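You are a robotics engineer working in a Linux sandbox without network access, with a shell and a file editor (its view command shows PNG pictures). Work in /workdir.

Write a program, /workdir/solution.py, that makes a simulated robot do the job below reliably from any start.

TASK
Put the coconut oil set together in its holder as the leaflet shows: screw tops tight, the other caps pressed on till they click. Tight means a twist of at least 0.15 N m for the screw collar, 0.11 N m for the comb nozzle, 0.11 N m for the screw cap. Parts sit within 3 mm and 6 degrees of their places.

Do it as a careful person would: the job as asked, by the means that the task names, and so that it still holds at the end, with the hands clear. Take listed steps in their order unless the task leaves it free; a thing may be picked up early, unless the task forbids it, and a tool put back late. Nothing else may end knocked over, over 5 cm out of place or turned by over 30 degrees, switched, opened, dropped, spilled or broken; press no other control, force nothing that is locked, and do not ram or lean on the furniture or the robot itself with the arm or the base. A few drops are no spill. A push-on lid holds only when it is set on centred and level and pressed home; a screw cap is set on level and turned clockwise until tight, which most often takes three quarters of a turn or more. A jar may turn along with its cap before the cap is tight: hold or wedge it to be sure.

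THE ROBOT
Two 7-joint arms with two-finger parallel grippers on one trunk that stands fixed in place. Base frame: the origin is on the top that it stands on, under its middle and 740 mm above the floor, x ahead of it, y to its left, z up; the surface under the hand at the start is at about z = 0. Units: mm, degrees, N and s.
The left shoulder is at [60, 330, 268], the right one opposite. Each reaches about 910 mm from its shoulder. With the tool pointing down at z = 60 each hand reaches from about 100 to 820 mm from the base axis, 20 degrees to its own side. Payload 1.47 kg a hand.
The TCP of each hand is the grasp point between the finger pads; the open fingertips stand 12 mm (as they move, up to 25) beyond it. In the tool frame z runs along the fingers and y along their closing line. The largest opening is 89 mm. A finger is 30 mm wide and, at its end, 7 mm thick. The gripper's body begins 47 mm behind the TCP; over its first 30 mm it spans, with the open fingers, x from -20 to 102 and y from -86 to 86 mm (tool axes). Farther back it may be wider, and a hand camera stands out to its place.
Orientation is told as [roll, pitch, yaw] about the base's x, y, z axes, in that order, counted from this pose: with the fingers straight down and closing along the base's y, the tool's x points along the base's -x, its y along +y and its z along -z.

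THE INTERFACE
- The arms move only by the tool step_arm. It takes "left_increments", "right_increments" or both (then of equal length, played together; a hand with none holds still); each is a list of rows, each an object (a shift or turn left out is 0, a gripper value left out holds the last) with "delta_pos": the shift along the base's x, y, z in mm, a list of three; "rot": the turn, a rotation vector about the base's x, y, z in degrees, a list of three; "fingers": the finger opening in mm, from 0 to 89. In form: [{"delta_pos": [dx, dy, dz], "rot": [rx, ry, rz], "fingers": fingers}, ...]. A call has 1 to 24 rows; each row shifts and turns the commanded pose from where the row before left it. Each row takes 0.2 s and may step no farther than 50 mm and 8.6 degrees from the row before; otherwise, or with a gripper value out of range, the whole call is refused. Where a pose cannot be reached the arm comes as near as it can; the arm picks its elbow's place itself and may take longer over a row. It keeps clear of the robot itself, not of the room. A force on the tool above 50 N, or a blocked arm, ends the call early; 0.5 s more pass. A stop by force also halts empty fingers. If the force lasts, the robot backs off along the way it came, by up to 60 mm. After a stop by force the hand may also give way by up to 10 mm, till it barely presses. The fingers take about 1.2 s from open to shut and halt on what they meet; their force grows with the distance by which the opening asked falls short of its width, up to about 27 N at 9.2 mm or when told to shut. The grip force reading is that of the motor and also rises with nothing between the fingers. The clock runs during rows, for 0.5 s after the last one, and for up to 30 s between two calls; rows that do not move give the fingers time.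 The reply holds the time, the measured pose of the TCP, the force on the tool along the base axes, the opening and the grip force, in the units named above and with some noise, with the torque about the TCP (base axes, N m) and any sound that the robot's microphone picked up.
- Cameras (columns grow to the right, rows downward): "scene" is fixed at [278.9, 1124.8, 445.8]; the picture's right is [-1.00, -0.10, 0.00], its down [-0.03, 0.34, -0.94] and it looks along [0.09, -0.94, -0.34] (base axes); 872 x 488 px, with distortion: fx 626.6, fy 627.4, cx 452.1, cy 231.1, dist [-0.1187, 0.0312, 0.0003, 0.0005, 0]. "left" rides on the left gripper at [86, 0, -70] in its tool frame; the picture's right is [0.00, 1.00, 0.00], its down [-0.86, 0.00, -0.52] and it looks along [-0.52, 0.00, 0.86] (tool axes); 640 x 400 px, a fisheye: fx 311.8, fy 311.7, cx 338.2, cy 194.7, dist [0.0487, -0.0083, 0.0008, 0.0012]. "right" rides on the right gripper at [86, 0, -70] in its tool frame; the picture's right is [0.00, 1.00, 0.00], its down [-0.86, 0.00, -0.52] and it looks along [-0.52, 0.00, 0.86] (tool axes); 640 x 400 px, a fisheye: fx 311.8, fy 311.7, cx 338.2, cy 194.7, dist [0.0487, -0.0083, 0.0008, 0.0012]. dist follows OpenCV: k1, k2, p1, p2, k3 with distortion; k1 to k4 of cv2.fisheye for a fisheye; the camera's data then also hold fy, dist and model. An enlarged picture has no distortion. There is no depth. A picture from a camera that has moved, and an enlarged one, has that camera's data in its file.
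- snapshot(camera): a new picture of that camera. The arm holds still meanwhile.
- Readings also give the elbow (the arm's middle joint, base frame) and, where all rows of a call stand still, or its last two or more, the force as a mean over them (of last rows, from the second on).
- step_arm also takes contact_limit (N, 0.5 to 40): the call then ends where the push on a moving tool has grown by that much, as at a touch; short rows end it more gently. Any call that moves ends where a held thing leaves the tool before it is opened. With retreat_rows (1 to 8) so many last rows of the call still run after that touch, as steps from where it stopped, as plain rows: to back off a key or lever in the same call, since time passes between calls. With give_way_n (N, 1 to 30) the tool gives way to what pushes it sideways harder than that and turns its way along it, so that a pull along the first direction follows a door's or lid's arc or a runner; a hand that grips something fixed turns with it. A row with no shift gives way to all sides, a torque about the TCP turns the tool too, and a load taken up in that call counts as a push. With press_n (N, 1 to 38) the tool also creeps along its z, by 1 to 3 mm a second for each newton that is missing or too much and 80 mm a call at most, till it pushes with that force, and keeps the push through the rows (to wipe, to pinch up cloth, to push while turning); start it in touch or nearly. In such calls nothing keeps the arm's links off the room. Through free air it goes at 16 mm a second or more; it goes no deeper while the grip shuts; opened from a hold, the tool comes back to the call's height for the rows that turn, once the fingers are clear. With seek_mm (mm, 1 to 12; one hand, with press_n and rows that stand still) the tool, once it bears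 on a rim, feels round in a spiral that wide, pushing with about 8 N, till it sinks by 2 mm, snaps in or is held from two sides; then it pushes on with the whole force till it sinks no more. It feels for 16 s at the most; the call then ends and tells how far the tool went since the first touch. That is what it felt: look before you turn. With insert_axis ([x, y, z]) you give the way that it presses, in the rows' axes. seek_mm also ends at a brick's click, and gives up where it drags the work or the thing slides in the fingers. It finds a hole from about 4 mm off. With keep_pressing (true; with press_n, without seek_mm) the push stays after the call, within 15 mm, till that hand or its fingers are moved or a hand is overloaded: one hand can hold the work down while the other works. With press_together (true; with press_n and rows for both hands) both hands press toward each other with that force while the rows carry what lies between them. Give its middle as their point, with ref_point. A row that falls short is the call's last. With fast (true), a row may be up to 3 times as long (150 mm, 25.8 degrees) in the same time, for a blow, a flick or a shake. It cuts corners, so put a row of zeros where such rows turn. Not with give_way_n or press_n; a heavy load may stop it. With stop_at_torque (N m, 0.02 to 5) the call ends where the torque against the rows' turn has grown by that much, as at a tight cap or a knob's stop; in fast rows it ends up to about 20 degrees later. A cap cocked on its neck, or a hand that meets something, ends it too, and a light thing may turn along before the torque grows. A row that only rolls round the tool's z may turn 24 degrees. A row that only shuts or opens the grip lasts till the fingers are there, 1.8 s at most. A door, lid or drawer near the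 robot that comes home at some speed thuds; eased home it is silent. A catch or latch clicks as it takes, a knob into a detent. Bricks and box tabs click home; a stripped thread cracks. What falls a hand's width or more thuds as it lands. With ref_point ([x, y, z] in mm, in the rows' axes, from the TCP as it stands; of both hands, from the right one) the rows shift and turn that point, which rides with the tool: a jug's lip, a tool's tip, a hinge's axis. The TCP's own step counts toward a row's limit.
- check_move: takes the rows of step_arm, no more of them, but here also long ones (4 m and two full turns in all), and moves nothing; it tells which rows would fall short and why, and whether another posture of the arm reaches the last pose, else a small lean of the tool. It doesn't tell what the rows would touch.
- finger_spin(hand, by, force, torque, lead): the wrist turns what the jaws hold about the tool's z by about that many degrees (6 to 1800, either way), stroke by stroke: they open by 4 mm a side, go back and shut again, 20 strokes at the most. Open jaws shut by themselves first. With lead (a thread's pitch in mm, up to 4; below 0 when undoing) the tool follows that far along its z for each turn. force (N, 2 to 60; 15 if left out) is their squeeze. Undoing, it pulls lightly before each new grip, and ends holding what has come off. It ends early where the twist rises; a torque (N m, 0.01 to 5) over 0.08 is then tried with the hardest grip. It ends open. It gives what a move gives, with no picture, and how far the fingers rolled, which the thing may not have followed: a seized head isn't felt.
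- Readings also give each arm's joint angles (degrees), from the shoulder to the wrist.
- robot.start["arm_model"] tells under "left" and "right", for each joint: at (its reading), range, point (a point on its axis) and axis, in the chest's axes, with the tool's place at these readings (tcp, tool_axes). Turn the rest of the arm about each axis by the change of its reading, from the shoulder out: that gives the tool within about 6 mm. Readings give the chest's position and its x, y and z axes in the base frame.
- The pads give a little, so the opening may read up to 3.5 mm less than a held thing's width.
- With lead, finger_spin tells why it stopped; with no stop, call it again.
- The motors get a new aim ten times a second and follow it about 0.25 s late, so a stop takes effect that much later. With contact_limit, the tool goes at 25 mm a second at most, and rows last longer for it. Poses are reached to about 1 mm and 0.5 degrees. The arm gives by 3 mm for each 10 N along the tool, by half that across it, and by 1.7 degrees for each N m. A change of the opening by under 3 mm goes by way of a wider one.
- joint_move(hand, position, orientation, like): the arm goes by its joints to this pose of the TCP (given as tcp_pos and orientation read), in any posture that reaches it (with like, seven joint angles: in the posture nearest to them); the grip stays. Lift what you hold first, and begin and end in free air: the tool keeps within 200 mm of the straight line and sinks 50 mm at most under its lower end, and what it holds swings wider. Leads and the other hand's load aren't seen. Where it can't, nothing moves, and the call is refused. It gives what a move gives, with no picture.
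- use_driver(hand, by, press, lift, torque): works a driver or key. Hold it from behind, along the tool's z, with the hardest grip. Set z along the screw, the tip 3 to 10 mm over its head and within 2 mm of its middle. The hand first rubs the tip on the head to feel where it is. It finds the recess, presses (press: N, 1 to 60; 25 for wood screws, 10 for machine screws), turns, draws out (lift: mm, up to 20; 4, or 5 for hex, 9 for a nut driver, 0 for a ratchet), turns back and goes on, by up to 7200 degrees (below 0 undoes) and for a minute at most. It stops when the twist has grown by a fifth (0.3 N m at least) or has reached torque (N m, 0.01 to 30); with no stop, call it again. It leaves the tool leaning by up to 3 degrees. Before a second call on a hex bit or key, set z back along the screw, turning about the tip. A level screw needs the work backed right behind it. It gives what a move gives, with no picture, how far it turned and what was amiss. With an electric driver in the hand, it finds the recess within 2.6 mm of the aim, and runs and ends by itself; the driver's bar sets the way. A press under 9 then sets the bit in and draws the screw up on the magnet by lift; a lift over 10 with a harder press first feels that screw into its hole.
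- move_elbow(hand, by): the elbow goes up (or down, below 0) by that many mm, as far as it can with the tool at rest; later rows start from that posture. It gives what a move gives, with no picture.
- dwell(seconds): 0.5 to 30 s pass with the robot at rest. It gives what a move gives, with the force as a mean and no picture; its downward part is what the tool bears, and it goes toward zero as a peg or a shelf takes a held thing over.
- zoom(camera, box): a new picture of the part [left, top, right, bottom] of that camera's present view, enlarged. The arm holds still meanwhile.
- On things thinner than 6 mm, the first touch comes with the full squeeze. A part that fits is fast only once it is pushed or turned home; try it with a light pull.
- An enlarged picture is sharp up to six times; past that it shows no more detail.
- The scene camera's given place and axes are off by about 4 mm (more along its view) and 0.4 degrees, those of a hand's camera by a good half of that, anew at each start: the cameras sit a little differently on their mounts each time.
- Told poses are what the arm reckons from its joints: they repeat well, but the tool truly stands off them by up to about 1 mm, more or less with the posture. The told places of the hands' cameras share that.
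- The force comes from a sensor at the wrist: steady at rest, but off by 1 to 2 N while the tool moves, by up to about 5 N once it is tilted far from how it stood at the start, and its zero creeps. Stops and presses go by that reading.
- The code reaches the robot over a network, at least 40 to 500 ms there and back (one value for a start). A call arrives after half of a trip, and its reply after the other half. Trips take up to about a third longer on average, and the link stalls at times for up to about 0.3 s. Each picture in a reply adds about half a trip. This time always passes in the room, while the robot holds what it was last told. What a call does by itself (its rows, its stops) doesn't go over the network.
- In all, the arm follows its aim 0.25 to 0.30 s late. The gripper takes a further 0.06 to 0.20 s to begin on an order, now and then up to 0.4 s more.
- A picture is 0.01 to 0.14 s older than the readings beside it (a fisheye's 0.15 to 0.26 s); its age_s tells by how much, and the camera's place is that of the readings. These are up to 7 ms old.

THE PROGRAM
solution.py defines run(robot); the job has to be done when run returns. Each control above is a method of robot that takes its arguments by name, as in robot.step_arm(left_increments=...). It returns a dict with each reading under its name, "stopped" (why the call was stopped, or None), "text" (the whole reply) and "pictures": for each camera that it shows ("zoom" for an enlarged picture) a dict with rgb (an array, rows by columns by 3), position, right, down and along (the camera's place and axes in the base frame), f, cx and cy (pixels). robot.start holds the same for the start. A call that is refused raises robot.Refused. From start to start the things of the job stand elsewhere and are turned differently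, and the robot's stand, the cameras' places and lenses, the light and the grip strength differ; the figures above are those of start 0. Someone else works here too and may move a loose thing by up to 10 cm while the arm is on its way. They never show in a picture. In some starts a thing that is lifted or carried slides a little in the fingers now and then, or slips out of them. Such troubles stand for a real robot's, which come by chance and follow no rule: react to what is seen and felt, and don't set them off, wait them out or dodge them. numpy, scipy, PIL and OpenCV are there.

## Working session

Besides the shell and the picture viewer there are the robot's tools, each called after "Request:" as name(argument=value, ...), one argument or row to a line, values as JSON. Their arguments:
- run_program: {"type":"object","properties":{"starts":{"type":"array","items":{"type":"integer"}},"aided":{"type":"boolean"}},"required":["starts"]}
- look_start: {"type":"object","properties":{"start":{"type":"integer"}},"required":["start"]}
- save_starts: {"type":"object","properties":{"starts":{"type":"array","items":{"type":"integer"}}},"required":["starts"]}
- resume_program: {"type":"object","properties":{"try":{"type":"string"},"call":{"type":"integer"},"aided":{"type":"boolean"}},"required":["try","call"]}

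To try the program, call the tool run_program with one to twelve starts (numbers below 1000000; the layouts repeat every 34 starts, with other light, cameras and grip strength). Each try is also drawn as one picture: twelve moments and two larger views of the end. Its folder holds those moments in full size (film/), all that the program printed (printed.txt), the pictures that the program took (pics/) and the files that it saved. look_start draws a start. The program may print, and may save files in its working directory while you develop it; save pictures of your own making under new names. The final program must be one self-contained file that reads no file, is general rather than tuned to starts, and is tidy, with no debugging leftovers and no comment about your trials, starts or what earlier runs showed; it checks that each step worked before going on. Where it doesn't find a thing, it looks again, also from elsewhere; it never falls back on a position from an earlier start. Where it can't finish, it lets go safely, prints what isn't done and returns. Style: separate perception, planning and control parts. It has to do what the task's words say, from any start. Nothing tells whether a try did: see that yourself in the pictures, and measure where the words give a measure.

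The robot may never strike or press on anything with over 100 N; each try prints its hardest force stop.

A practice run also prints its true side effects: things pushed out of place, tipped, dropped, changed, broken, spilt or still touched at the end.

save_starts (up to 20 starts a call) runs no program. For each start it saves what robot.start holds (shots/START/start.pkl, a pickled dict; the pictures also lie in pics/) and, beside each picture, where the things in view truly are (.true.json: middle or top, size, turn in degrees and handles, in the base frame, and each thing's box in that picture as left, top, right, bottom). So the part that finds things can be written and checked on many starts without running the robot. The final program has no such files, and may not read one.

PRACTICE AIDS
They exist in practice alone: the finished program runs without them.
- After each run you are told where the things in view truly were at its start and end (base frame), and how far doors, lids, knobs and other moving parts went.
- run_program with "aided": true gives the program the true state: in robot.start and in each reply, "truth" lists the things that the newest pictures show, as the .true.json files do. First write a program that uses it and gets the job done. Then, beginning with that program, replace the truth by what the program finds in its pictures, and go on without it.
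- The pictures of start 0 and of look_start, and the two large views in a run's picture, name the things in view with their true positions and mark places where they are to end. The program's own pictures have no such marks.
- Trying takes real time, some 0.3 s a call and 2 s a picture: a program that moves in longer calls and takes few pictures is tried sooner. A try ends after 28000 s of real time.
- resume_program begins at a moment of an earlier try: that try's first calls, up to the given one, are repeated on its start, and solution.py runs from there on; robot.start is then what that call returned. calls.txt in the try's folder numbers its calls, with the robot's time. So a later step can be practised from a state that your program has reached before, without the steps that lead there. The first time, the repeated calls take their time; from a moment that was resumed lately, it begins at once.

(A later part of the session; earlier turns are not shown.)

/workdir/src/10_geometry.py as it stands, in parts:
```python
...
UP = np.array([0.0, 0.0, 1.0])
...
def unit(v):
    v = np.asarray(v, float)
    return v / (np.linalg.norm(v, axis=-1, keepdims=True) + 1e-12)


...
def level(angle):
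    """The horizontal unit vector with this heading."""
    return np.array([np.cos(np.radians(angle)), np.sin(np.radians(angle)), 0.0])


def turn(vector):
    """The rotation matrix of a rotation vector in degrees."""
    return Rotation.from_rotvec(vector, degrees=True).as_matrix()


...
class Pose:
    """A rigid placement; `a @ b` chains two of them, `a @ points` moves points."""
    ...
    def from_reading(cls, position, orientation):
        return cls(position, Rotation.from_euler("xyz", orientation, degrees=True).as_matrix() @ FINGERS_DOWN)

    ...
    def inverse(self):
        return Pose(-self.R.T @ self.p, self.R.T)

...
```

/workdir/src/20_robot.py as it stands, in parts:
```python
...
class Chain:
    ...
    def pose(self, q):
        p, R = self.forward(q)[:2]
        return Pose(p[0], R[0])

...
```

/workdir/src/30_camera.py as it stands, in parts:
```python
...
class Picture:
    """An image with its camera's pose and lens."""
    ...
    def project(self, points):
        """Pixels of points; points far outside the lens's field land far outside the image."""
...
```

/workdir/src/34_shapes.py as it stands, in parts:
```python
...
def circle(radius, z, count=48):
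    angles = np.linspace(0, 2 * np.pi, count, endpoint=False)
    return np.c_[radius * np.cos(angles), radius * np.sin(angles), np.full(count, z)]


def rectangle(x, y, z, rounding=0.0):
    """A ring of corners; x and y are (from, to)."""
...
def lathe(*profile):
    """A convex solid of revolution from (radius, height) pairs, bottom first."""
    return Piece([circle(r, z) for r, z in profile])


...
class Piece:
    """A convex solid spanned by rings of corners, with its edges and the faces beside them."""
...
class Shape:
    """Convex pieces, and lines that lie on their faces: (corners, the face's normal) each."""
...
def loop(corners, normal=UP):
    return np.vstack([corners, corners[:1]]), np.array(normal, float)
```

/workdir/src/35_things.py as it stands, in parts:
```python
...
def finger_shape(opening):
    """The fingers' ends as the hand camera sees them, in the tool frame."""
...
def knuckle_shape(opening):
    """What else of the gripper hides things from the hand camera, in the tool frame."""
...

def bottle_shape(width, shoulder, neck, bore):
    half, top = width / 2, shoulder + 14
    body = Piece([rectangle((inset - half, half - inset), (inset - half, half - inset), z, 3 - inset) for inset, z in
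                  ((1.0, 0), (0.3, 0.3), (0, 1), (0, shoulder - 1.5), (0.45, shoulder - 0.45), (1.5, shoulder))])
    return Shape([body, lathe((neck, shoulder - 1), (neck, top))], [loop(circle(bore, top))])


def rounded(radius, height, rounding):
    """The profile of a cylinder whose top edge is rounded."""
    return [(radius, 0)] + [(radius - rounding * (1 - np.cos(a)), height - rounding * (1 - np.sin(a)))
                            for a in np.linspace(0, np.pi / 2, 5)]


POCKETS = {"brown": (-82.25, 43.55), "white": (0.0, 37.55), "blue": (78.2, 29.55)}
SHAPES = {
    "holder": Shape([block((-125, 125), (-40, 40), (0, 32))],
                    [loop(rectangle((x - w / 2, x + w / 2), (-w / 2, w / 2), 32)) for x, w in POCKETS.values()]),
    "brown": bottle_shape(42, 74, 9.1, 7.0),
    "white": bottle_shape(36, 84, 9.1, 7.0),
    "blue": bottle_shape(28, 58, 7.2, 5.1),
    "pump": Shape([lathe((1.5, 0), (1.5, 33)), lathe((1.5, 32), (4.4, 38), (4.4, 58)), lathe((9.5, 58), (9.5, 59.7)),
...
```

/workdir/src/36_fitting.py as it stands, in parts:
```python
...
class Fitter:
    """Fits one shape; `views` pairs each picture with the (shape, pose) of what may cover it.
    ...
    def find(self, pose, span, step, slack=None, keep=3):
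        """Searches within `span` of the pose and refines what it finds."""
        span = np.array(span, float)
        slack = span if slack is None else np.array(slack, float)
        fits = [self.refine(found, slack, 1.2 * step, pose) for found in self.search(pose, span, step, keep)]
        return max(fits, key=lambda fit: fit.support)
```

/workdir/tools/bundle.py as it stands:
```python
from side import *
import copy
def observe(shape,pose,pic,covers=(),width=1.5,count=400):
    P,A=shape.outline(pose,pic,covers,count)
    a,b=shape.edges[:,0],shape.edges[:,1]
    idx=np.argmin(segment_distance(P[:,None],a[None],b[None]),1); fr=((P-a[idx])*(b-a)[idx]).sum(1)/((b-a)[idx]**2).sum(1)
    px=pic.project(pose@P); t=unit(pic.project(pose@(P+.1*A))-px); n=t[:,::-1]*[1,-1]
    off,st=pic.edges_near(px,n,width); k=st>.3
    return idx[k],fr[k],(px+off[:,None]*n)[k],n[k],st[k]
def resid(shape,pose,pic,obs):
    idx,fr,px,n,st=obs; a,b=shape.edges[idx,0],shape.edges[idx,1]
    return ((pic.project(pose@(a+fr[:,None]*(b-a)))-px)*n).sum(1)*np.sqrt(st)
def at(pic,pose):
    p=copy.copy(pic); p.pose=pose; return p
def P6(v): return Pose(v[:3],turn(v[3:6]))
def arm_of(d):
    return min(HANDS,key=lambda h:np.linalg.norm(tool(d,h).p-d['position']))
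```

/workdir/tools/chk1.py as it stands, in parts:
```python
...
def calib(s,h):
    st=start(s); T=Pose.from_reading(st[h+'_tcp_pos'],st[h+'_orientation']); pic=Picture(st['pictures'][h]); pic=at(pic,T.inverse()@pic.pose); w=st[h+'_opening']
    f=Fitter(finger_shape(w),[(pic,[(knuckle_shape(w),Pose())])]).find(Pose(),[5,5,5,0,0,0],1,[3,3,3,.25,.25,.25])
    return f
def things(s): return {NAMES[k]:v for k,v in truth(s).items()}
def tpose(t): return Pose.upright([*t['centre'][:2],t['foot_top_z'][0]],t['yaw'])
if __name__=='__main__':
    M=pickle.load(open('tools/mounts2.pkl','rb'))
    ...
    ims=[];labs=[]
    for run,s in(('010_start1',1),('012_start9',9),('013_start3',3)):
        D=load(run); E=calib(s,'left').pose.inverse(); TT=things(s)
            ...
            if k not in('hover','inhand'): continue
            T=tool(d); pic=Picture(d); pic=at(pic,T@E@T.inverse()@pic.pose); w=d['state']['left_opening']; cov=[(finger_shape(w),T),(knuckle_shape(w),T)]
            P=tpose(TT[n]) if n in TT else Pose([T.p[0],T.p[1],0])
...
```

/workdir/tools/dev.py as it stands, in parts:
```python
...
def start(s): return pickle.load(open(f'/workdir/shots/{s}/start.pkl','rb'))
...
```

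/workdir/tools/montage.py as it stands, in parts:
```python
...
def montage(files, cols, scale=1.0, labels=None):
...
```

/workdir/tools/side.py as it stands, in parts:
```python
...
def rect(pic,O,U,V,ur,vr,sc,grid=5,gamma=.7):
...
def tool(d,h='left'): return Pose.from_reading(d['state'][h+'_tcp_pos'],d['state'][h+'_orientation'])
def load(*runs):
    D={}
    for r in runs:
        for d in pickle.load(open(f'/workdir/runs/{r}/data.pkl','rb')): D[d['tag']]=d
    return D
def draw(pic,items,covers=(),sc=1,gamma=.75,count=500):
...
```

View /workdir/view/m1.png

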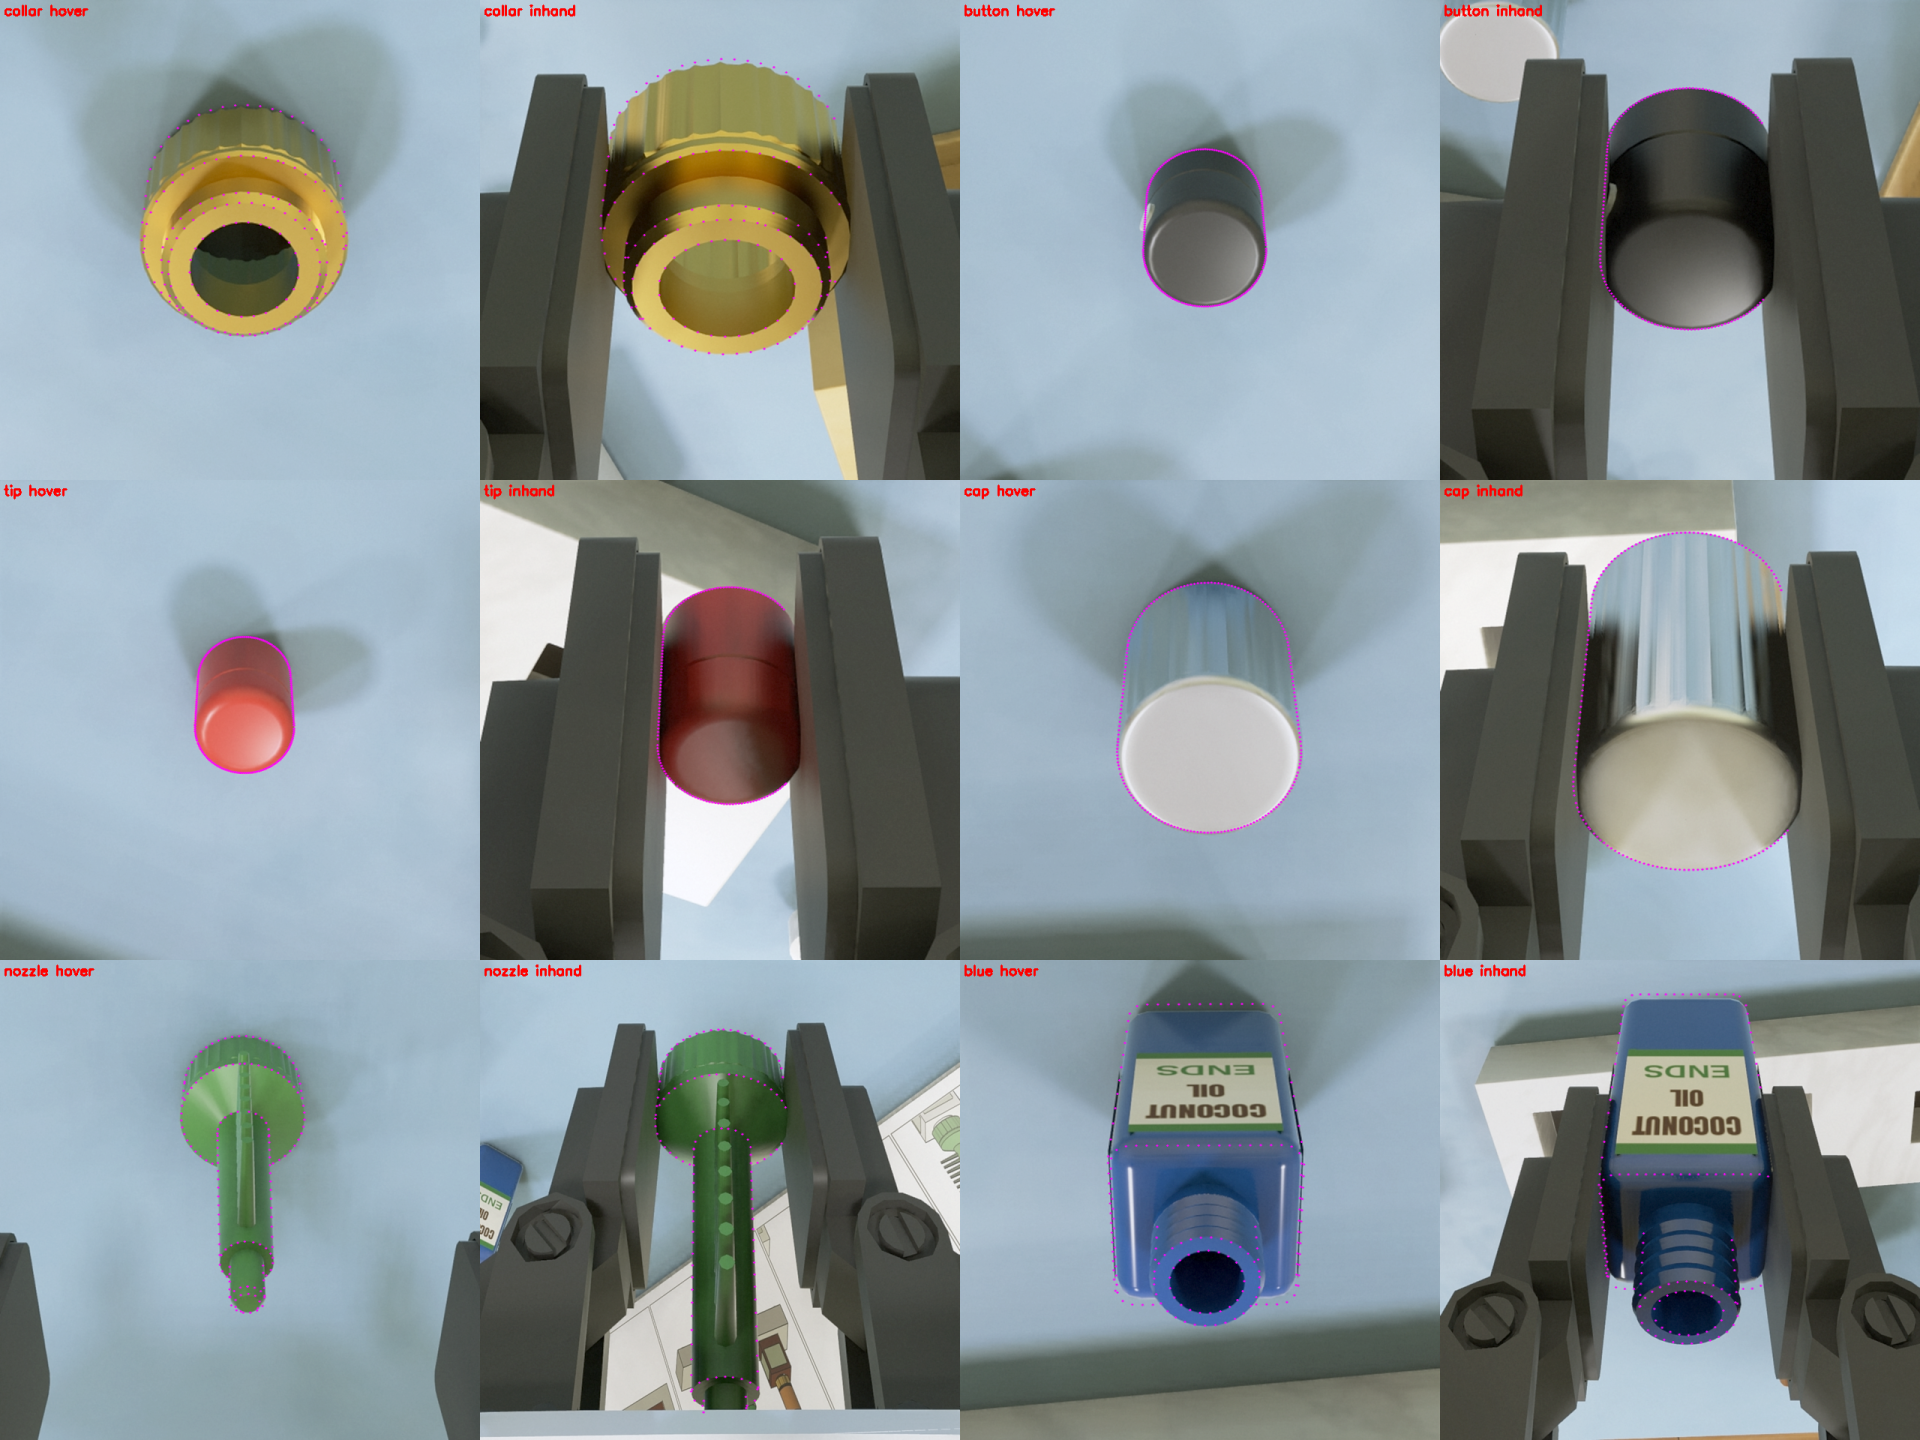

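View /workdir/view/m2.png

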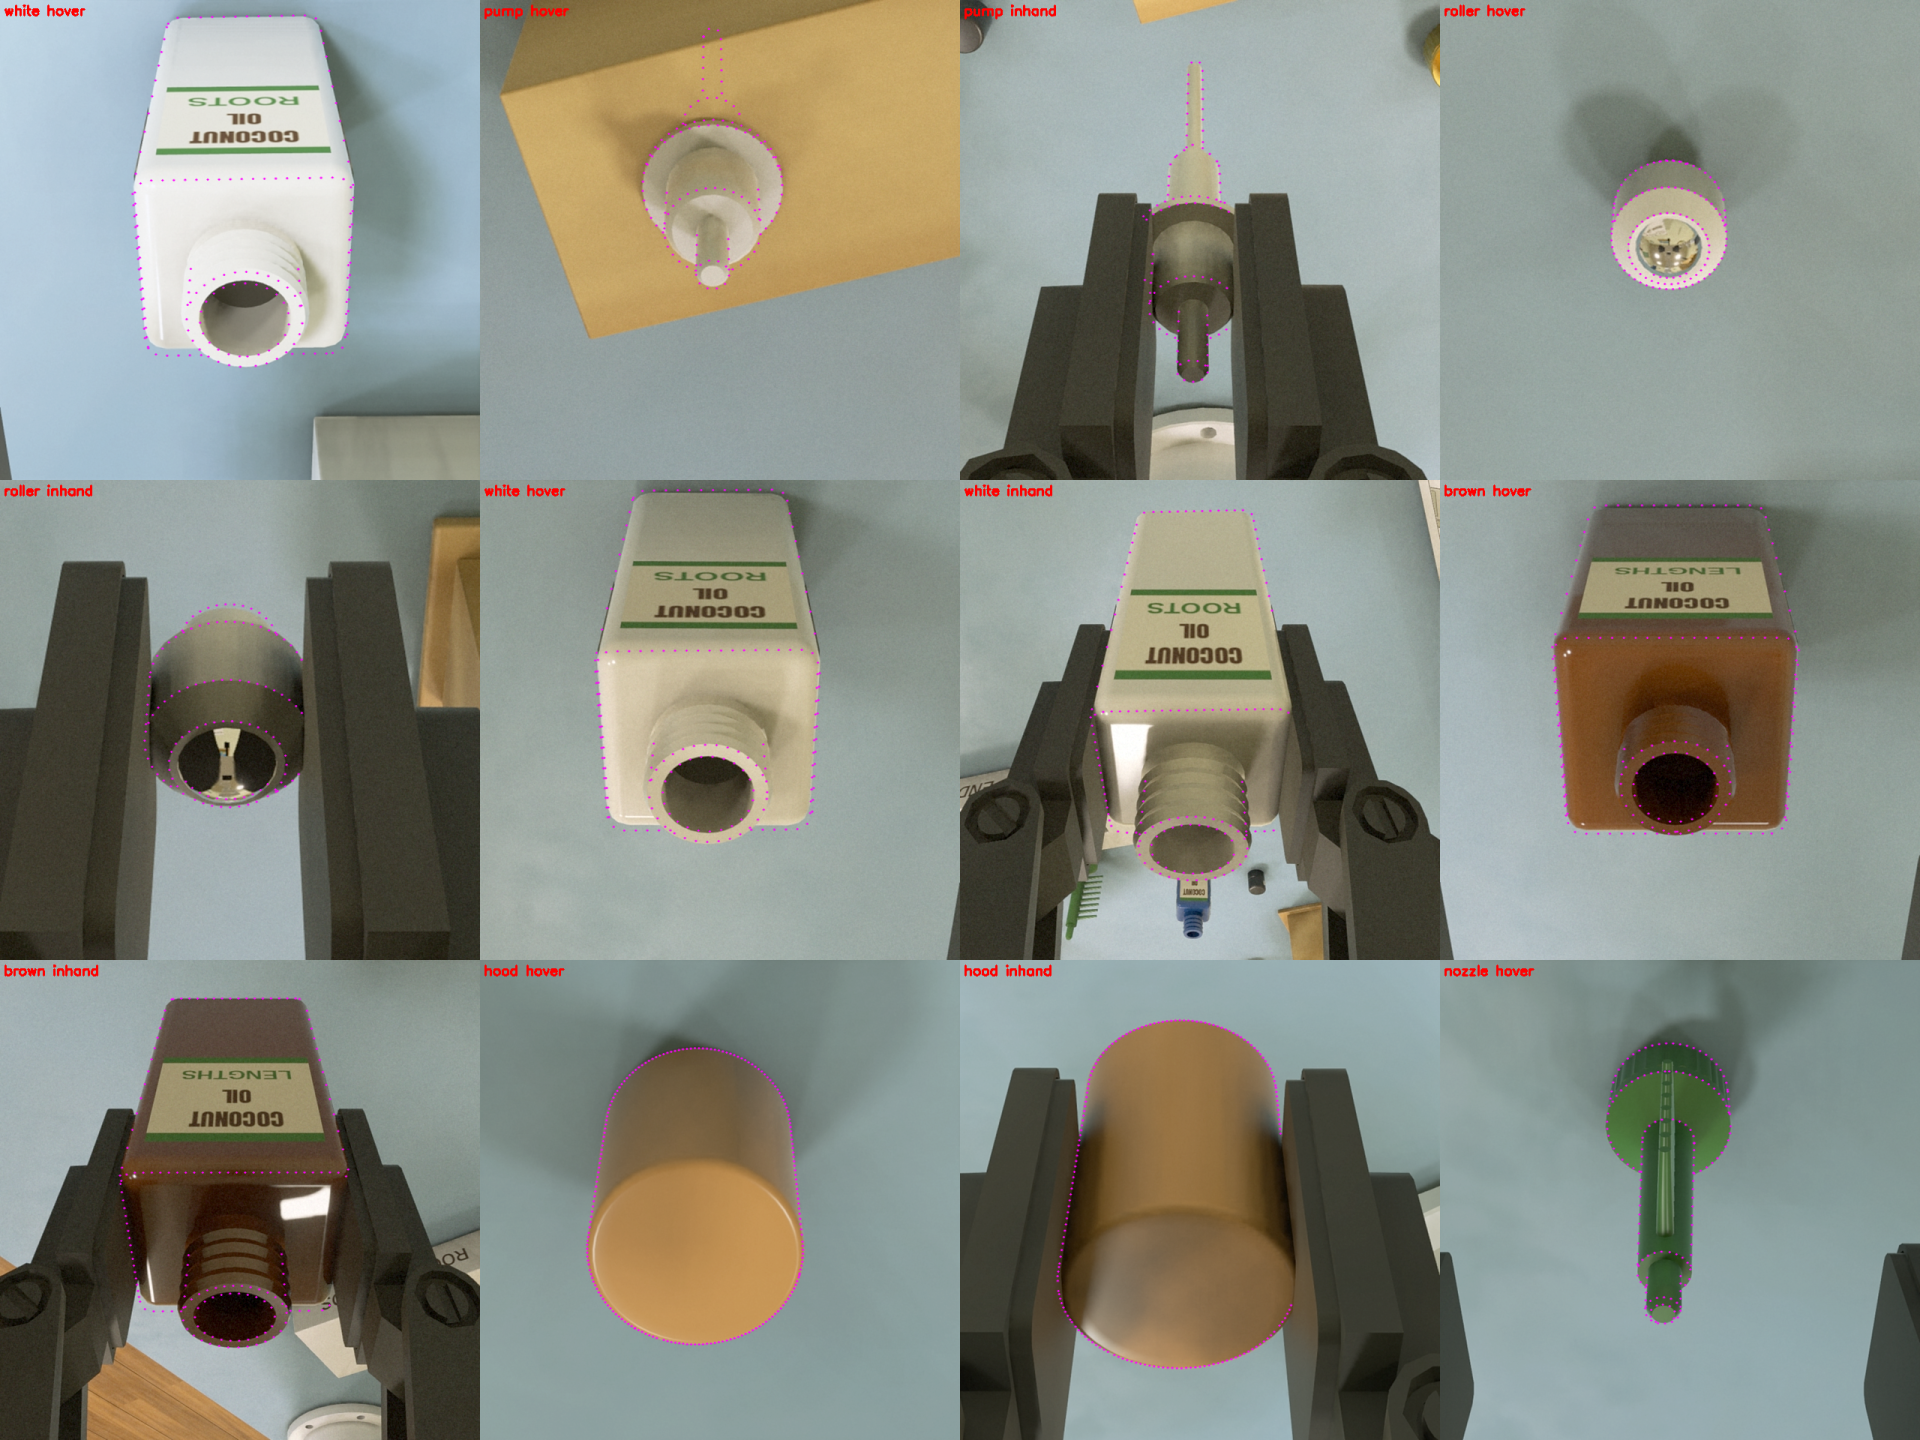

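```bash
cd /workdir && python3 - <<'E'
s=open('src/35_things.py').read()
a=s.index('def bottle_shape'); b=s.index('def rounded')
s=s[:a]+'''def bottle_shape(width, shoulder, neck, bore, label):
    half, top, bends = width / 2, shoulder + 14, np.linspace(0.2, np.pi / 2, 4)
    rings = [(3 * np.sin(a), 3 - 3 * np.cos(a)) for a in bends]
    rings += [(r, shoulder - z) for r, z in rings[::-1]]
    body = Piece([rectangle((3 - r - half, half + r - 3), (3 - r - half, half + r - 3), z, r) for r, z in rings])
    reach, low, high, stripe = label
    stripes = [(turn(UP * a) @ [[half + 0.1] * 2, [-reach, reach], [z, z]]).T for a in range(0, 360, 90)
               for z in (low, low + stripe, high - stripe, high)]
    return Shape([body, lathe((neck, shoulder - 1), (neck, top))],
                 [loop(circle(bore, top))] + [(ends, unit(ends.sum(0) * [1, 1, 0])) for ends in stripes])


'''+s[b:]
s=s.replace('bottle_shape(42, 74, 9.1, 7.0)','bottle_shape(42, 74, 9.1, 7.0, (17, 36, 64, 2.5))').replace('bottle_shape(36, 84, 9.1, 7.0)','bottle_shape(36, 84, 9.1, 7.0, (14, 46, 74, 2.5))').replace('bottle_shape(28, 58, 7.2, 5.1)','bottle_shape(28, 58, 7.2, 5.1, (11.5, 26, 52, 2))')
open('src/35_things.py','w').write(s)
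E
cat > tools/chk2.py <<'E'
from chk1 import *
def fingercal(D,E):
    for rep in range(2):
      out=[]
      for tag,d in D.items():
        if tag.endswith('inhand') and tag.split()[0] in('collar','tip','cap','roller','hood','pump','nozzle','blue'):
            T=tool(d); pic=Picture(d); pic=at(pic,E@T.inverse()@pic.pose); w=d['state']['left_opening']
            cov=[(knuckle_shape(w),Pose())]
            f=Fitter(finger_shape(w),[(pic,cov)]).find(Pose(),[1.5,1.5,1.5,0,0,0],.3,[3,3,3,.02,.02,.02]); out.append(f.pose.p); 
            if rep: print('  ',tag,w,f.pose@[0,0,0],round(f.support,2))
      E=Pose(-np.median(out,0))@E
    return E
if __name__=='__main__':
  ims=[]; EE={}
  for run,s in(('010_start1',1),('012_start9',9),('013_start3',3)):
    D=load(run); E0=calib(s,'left').pose.inverse(); E=EE[run]=fingercal(D,E0); print(run,(E@E0.inverse()).p); TT=things(s)
    for n in POCKETS:
        if n+' hover' in D and (n!='white' or s==9):
            d=D[n+' hover']; T=tool(d); pic=Picture(d); pic=at(pic,T@E@T.inverse()@pic.pose); P=tpose(TT[n])
            f=Fitter(SHAPES[n],[(pic,[])],T.R).find(P,[4,4,0,0,0,0],.7,[4,4,.01,0,0,2]); print(n,(f.pose.p-P.p)@T.R,f.support)
            u=T.R[:,0]; u=max([f.pose.R@level(a) for a in range(0,360,90)],key=lambda v:v@u); w={'brown':21,'white':18,'blue':14}[n]
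            ims.append(rect(pic,f.pose.p+u*w,np.cross(UP,u),UP,(-24,24),(-2,90),11))
  pickle.dump({k:(v.p,v.R) for k,v in EE.items()},open('tools/EE.pkl','wb'))
  cv2.imwrite('view/m1.png',montage(ims,3))
E
python3 tools/chk2.py
```

```text
   collar inhand 26.4 [-0.97  0.11  0.96] 0.52
   tip inhand 12.8 [-0.22  0.28  0.02] 0.53
   cap inhand 22.8 [ 0.08 -0.02 -0.3 ] 0.54
   nozzle inhand 26.9 [-0.48 -0.29  0.28] 0.61
   blue inhand 28.1 [0.04 0.02 0.07] 0.47
010_start1 [ 2.13 -0.8  -2.13]
blue [ 0.13 -0.06  0.  ] 0.4593846957668805
   pump inhand 12.4 [ 0.36  0.21 -0.36] 0.39
   roller inhand 14.9 [-0.14 -0.16  0.06] 0.35
012_start9 [ 0.18 -1.48  0.25]
brown [-1.2  -0.76  0.  ] 0.5038466734401358
white [-1.59 -1.18  0.  ] 0.5449232371076972
   hood inhand 26.0 [-0.01  0.    0.02] 0.5
013_start3 [ 0.42 -0.37 -1.22]
```

View /workdir/view/m1.png

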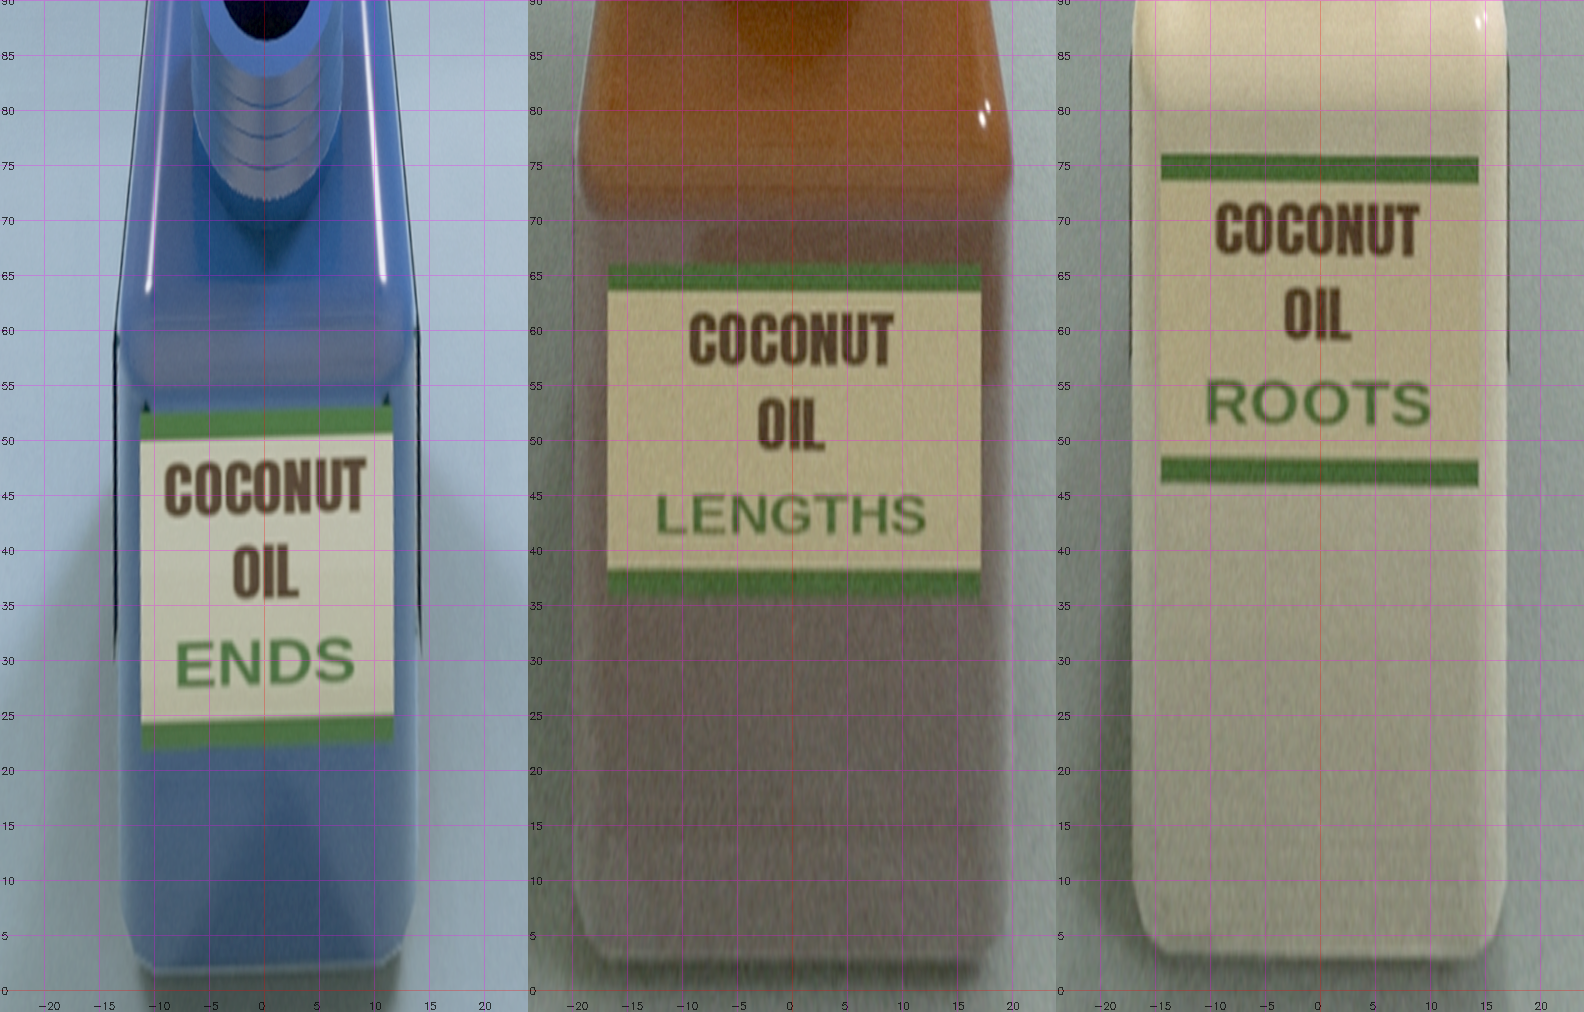

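```bash
cd /workdir && sed -i 's/(17, 36, 64, 2.5)/(17, 36, 66, 2.4)/; s/(14, 46, 74, 2.5)/(14.5, 46, 76, 2.4)/; s/(11.5, 26, 52, 2)/(11.4, 22, 52, 2.4)/' src/35_things.py && cat > /tmp/t.py <<'E'
import sys; sys.path.insert(0,'tools')
from chk1 import *
EE=pickle.load(open('tools/EE.pkl','rb')); ims=[]
for run,tag in (('012_start9','pump inhand'),('012_start9','roller inhand'),('010_start1','collar inhand'),('010_start1','nozzle inhand')):
    d=load(run)[tag]; T=tool(d); pic=Picture(d); pic=at(pic,Pose(*EE[run])@T.inverse()@pic.pose); w=d['state']['left_opening']
    ims.append(draw(pic,[(finger_shape(w),Pose())],[(knuckle_shape(w),Pose())],1,.6))
for s in (9,1):
    st=start(s); h='left'; T=Pose.from_reading(st[h+'_tcp_pos'],st[h+'_orientation']); pic=Picture(st['pictures'][h]); pic=at(pic,T.inverse()@pic.pose); w=st[h+'_opening']
    im=draw(pic,[(finger_shape(w),calib(s,h).pose)],[(knuckle_shape(w),Pose())],5,.6)
    c=(pic.project([[0,-50,0],[0,50,0]])*5).astype(int); ims.append(np.hstack([im[v-250:v+390,u-160:u+160] for u,v in c]))
cv2.imwrite('view/m1.png',montage(ims,3))
E
python3 /tmp/t.py
```

```text
(no output)
```

View /workdir/view/m1.png

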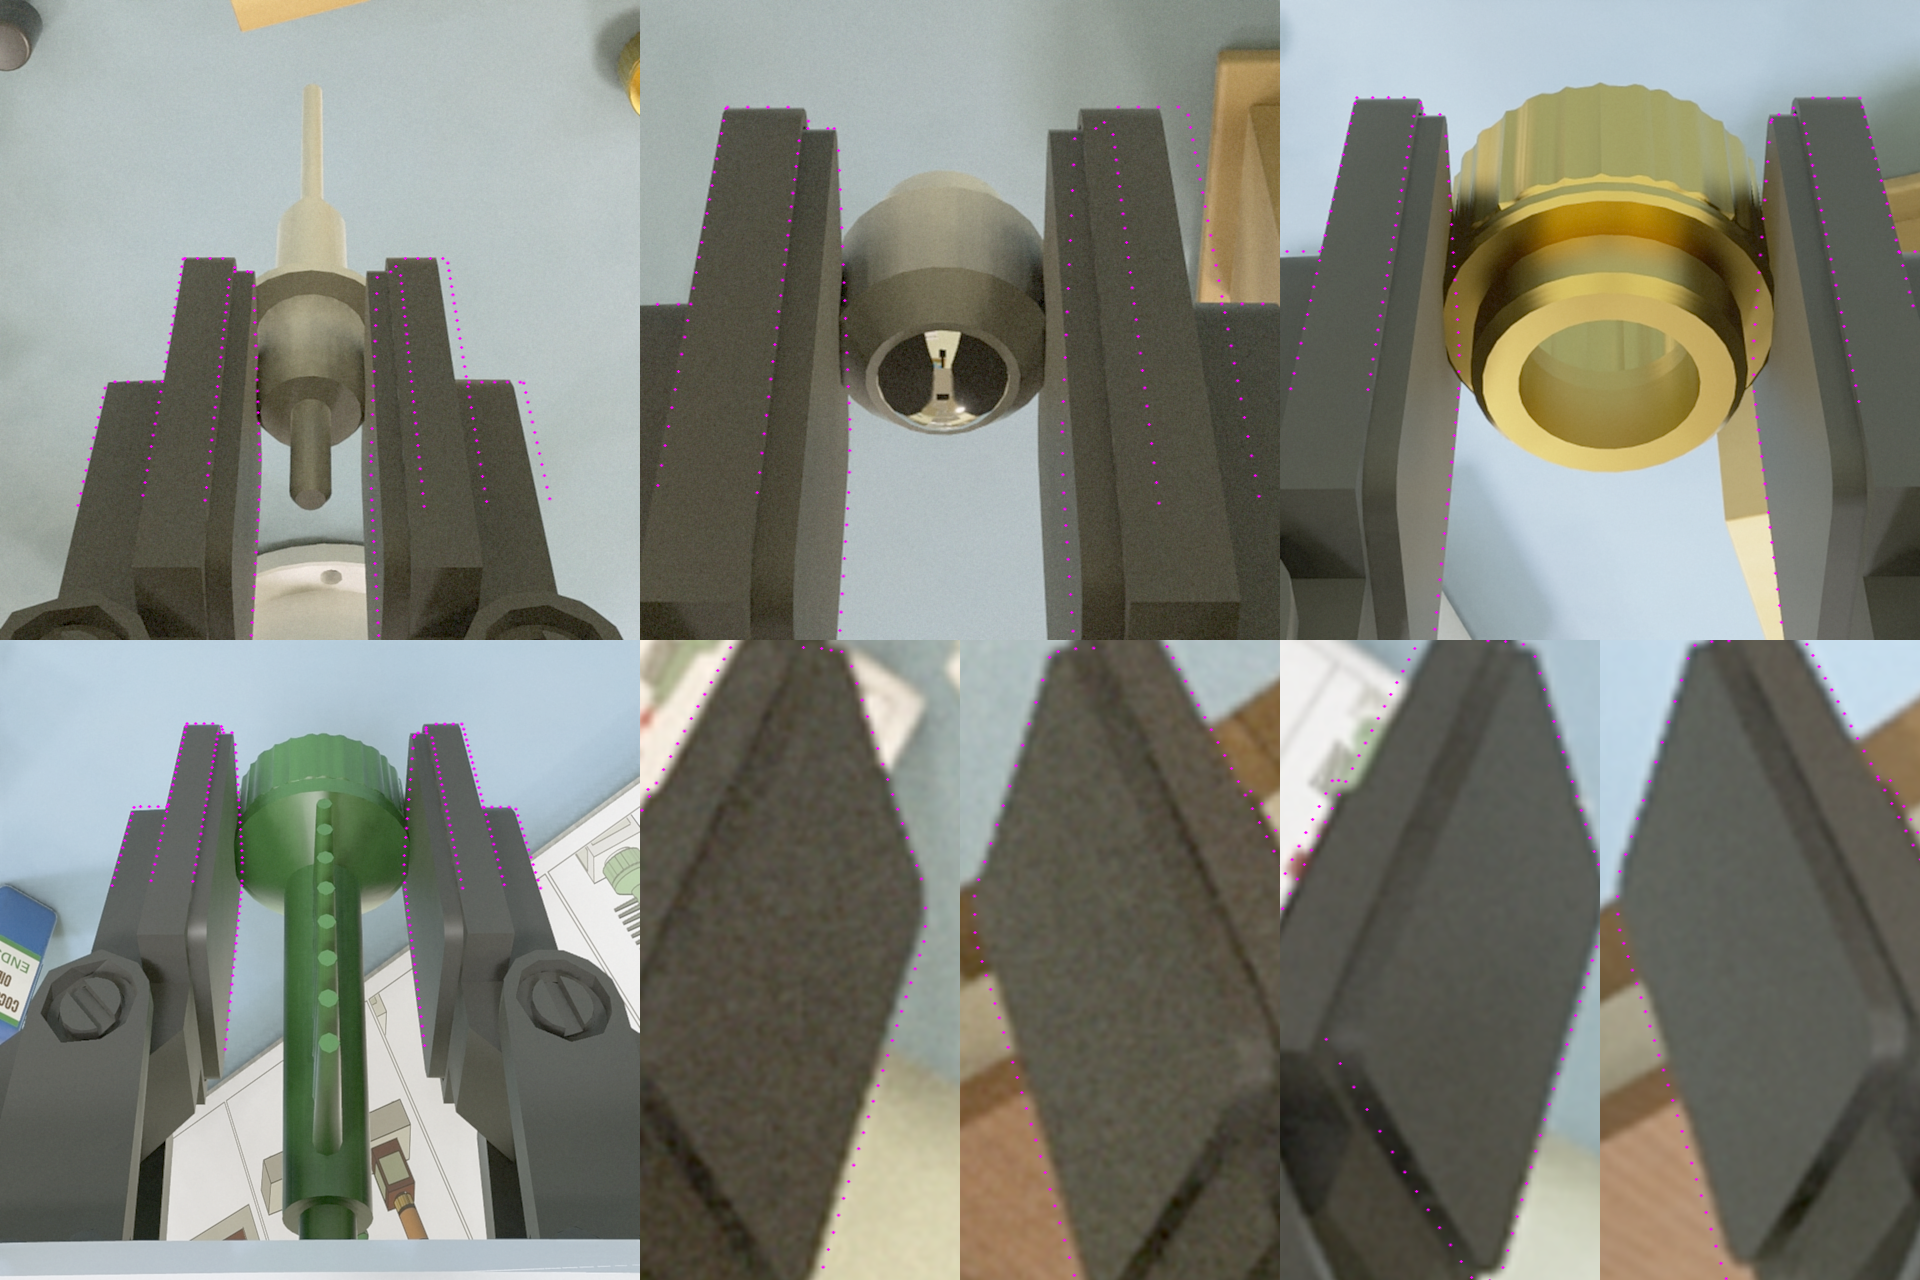

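```bash
cd /workdir && cat > /tmp/t.py <<'E'
import sys; sys.path.insert(0,'tools')
from chk1 import *
d=load('014_start0')['holder 110 45']; print({k:v for k,v in d.items() if k not in('rgb','state')}); print({k:v for k,v in d['state'].items() if k!='truth'})
for s in LAYOUTS:
    T=things(s)
    if 'holder' not in T: continue
    sh=np.array([60,330*np.sign(T['holder']['centre'][1])]); r={n:int(np.linalg.norm(t['centre'][:2]-sh)) for n,t in T.items() if n!='leaflet'}
    print(s,len(r),r['holder'],{n:v for n,v in r.items() if v<220 or v>660})
E
python3 /tmp/t.py
```

```text
{'position': array([405. , 418.3, 179.1]), 'right': array([ 0.76, -0.65, -0.  ]), 'down': array([-0.56, -0.65,  0.52]), 'along': array([-0.34, -0.39, -0.86]), 'f': 583.5, 'cx': 330.4, 'cy': 393.6, 'age_s': 0.188, 'tag': 'holder 110 45'}
{'stopped': None, 'time': 21.2, 'left_tcp_pos': [349.3, 352.8, 109.6], 'left_orientation': [-0.1, 0.0, -130.8], 'left_ft_force': [-0.2, -0.4, -0.2], 'left_mean force': [-0.18, -0.36, -0.17], 'left_wrist_torque': [0.06, -0.04, 0.0], 'left_opening': 88.8, 'left_grip_force': 0.1, 'left_joint angles': [-5.7, -24.6, 1.4, 162.0, 0.7, 42.6, 44.3], 'left_elbow': [-14.2, 321.1, 555.9], 'right_tcp_pos': [250.8, -330.2, 420.0], 'right_orientation': [-0.2, 0.2, -179.9], 'right_ft_force': [0.1, 0.3, 0.0], 'right_mean force': [0.2, 0.14, -0.03], 'right_wrist_torque': [-0.05, 0.01, -0.01], 'right_opening': 88.8, 'right_grip_force': 0.2, 'right_joint angles': [0.0, -50.5, -0.1, 124.0, 0.1, 106.3, -0.1], 'right_elbow': [-133.0, -330.1, 495.1], 'chest position': [0.1, -0.1, 268.2], 'chest axes': [[1.0, 0.0, 0.0], [0.0, 1.0, 0.0], [0.0, 0.0, 1.0]]}
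0 12 290 {}
1 12 279 {'brown': 179, 'hood': 192, 'roller': 188}
2 12 245 {'tip': 180}
3 12 362 {'white': 700}
5 12 353 {'hood': 115, 'nozzle': 211}
6 12 475 {'nozzle': 108, 'roller': 157, 'cap': 186}
7 12 256 {'white': 665, 'cap': 178}
8 12 370 {'button': 180, 'nozzle': 174}
9 12 276 {'nozzle': 194}
10 12 262 {'white': 690, 'roller': 210}
11 12 302 {'hood': 145, 'roller': 160}
12 12 227 {'white': 192}
13 11 217 {'holder': 217, 'hood': 164}
14 12 285 {}
15 12 143 {'holder': 143}
16 12 342 {'white': 148, 'hood': 213}
17 12 376 {'brown': 186, 'roller': 151, 'cap': 199}
18 12 230 {'nozzle': 182}
19 12 279 {'collar': 181}
20 12 287 {}
21 12 233 {}
22 12 188 {'holder': 188, 'cap': 214}
23 12 198 {'holder': 198}
24 12 316 {'blue': 119}
25 12 245 {'white': 770, 'hood': 147, 'cap': 79}
26 12 326 {'brown': 180, 'tip': 166}
27 12 301 {'brown': 211, 'hood': 177, 'tip': 163, 'roller': 183}
28 12 413 {'blue': 214, 'hood': 685}
29 12 325 {'nozzle': 711, 'cap': 144}
30 12 288 {'brown': 197, 'blue': 216, 'hood': 161}
31 12 322 {'white': 204, 'hood': 159}
32 12 291 {'white': 207, 'nozzle': 206}
33 12 253 {'blue': 216}
```

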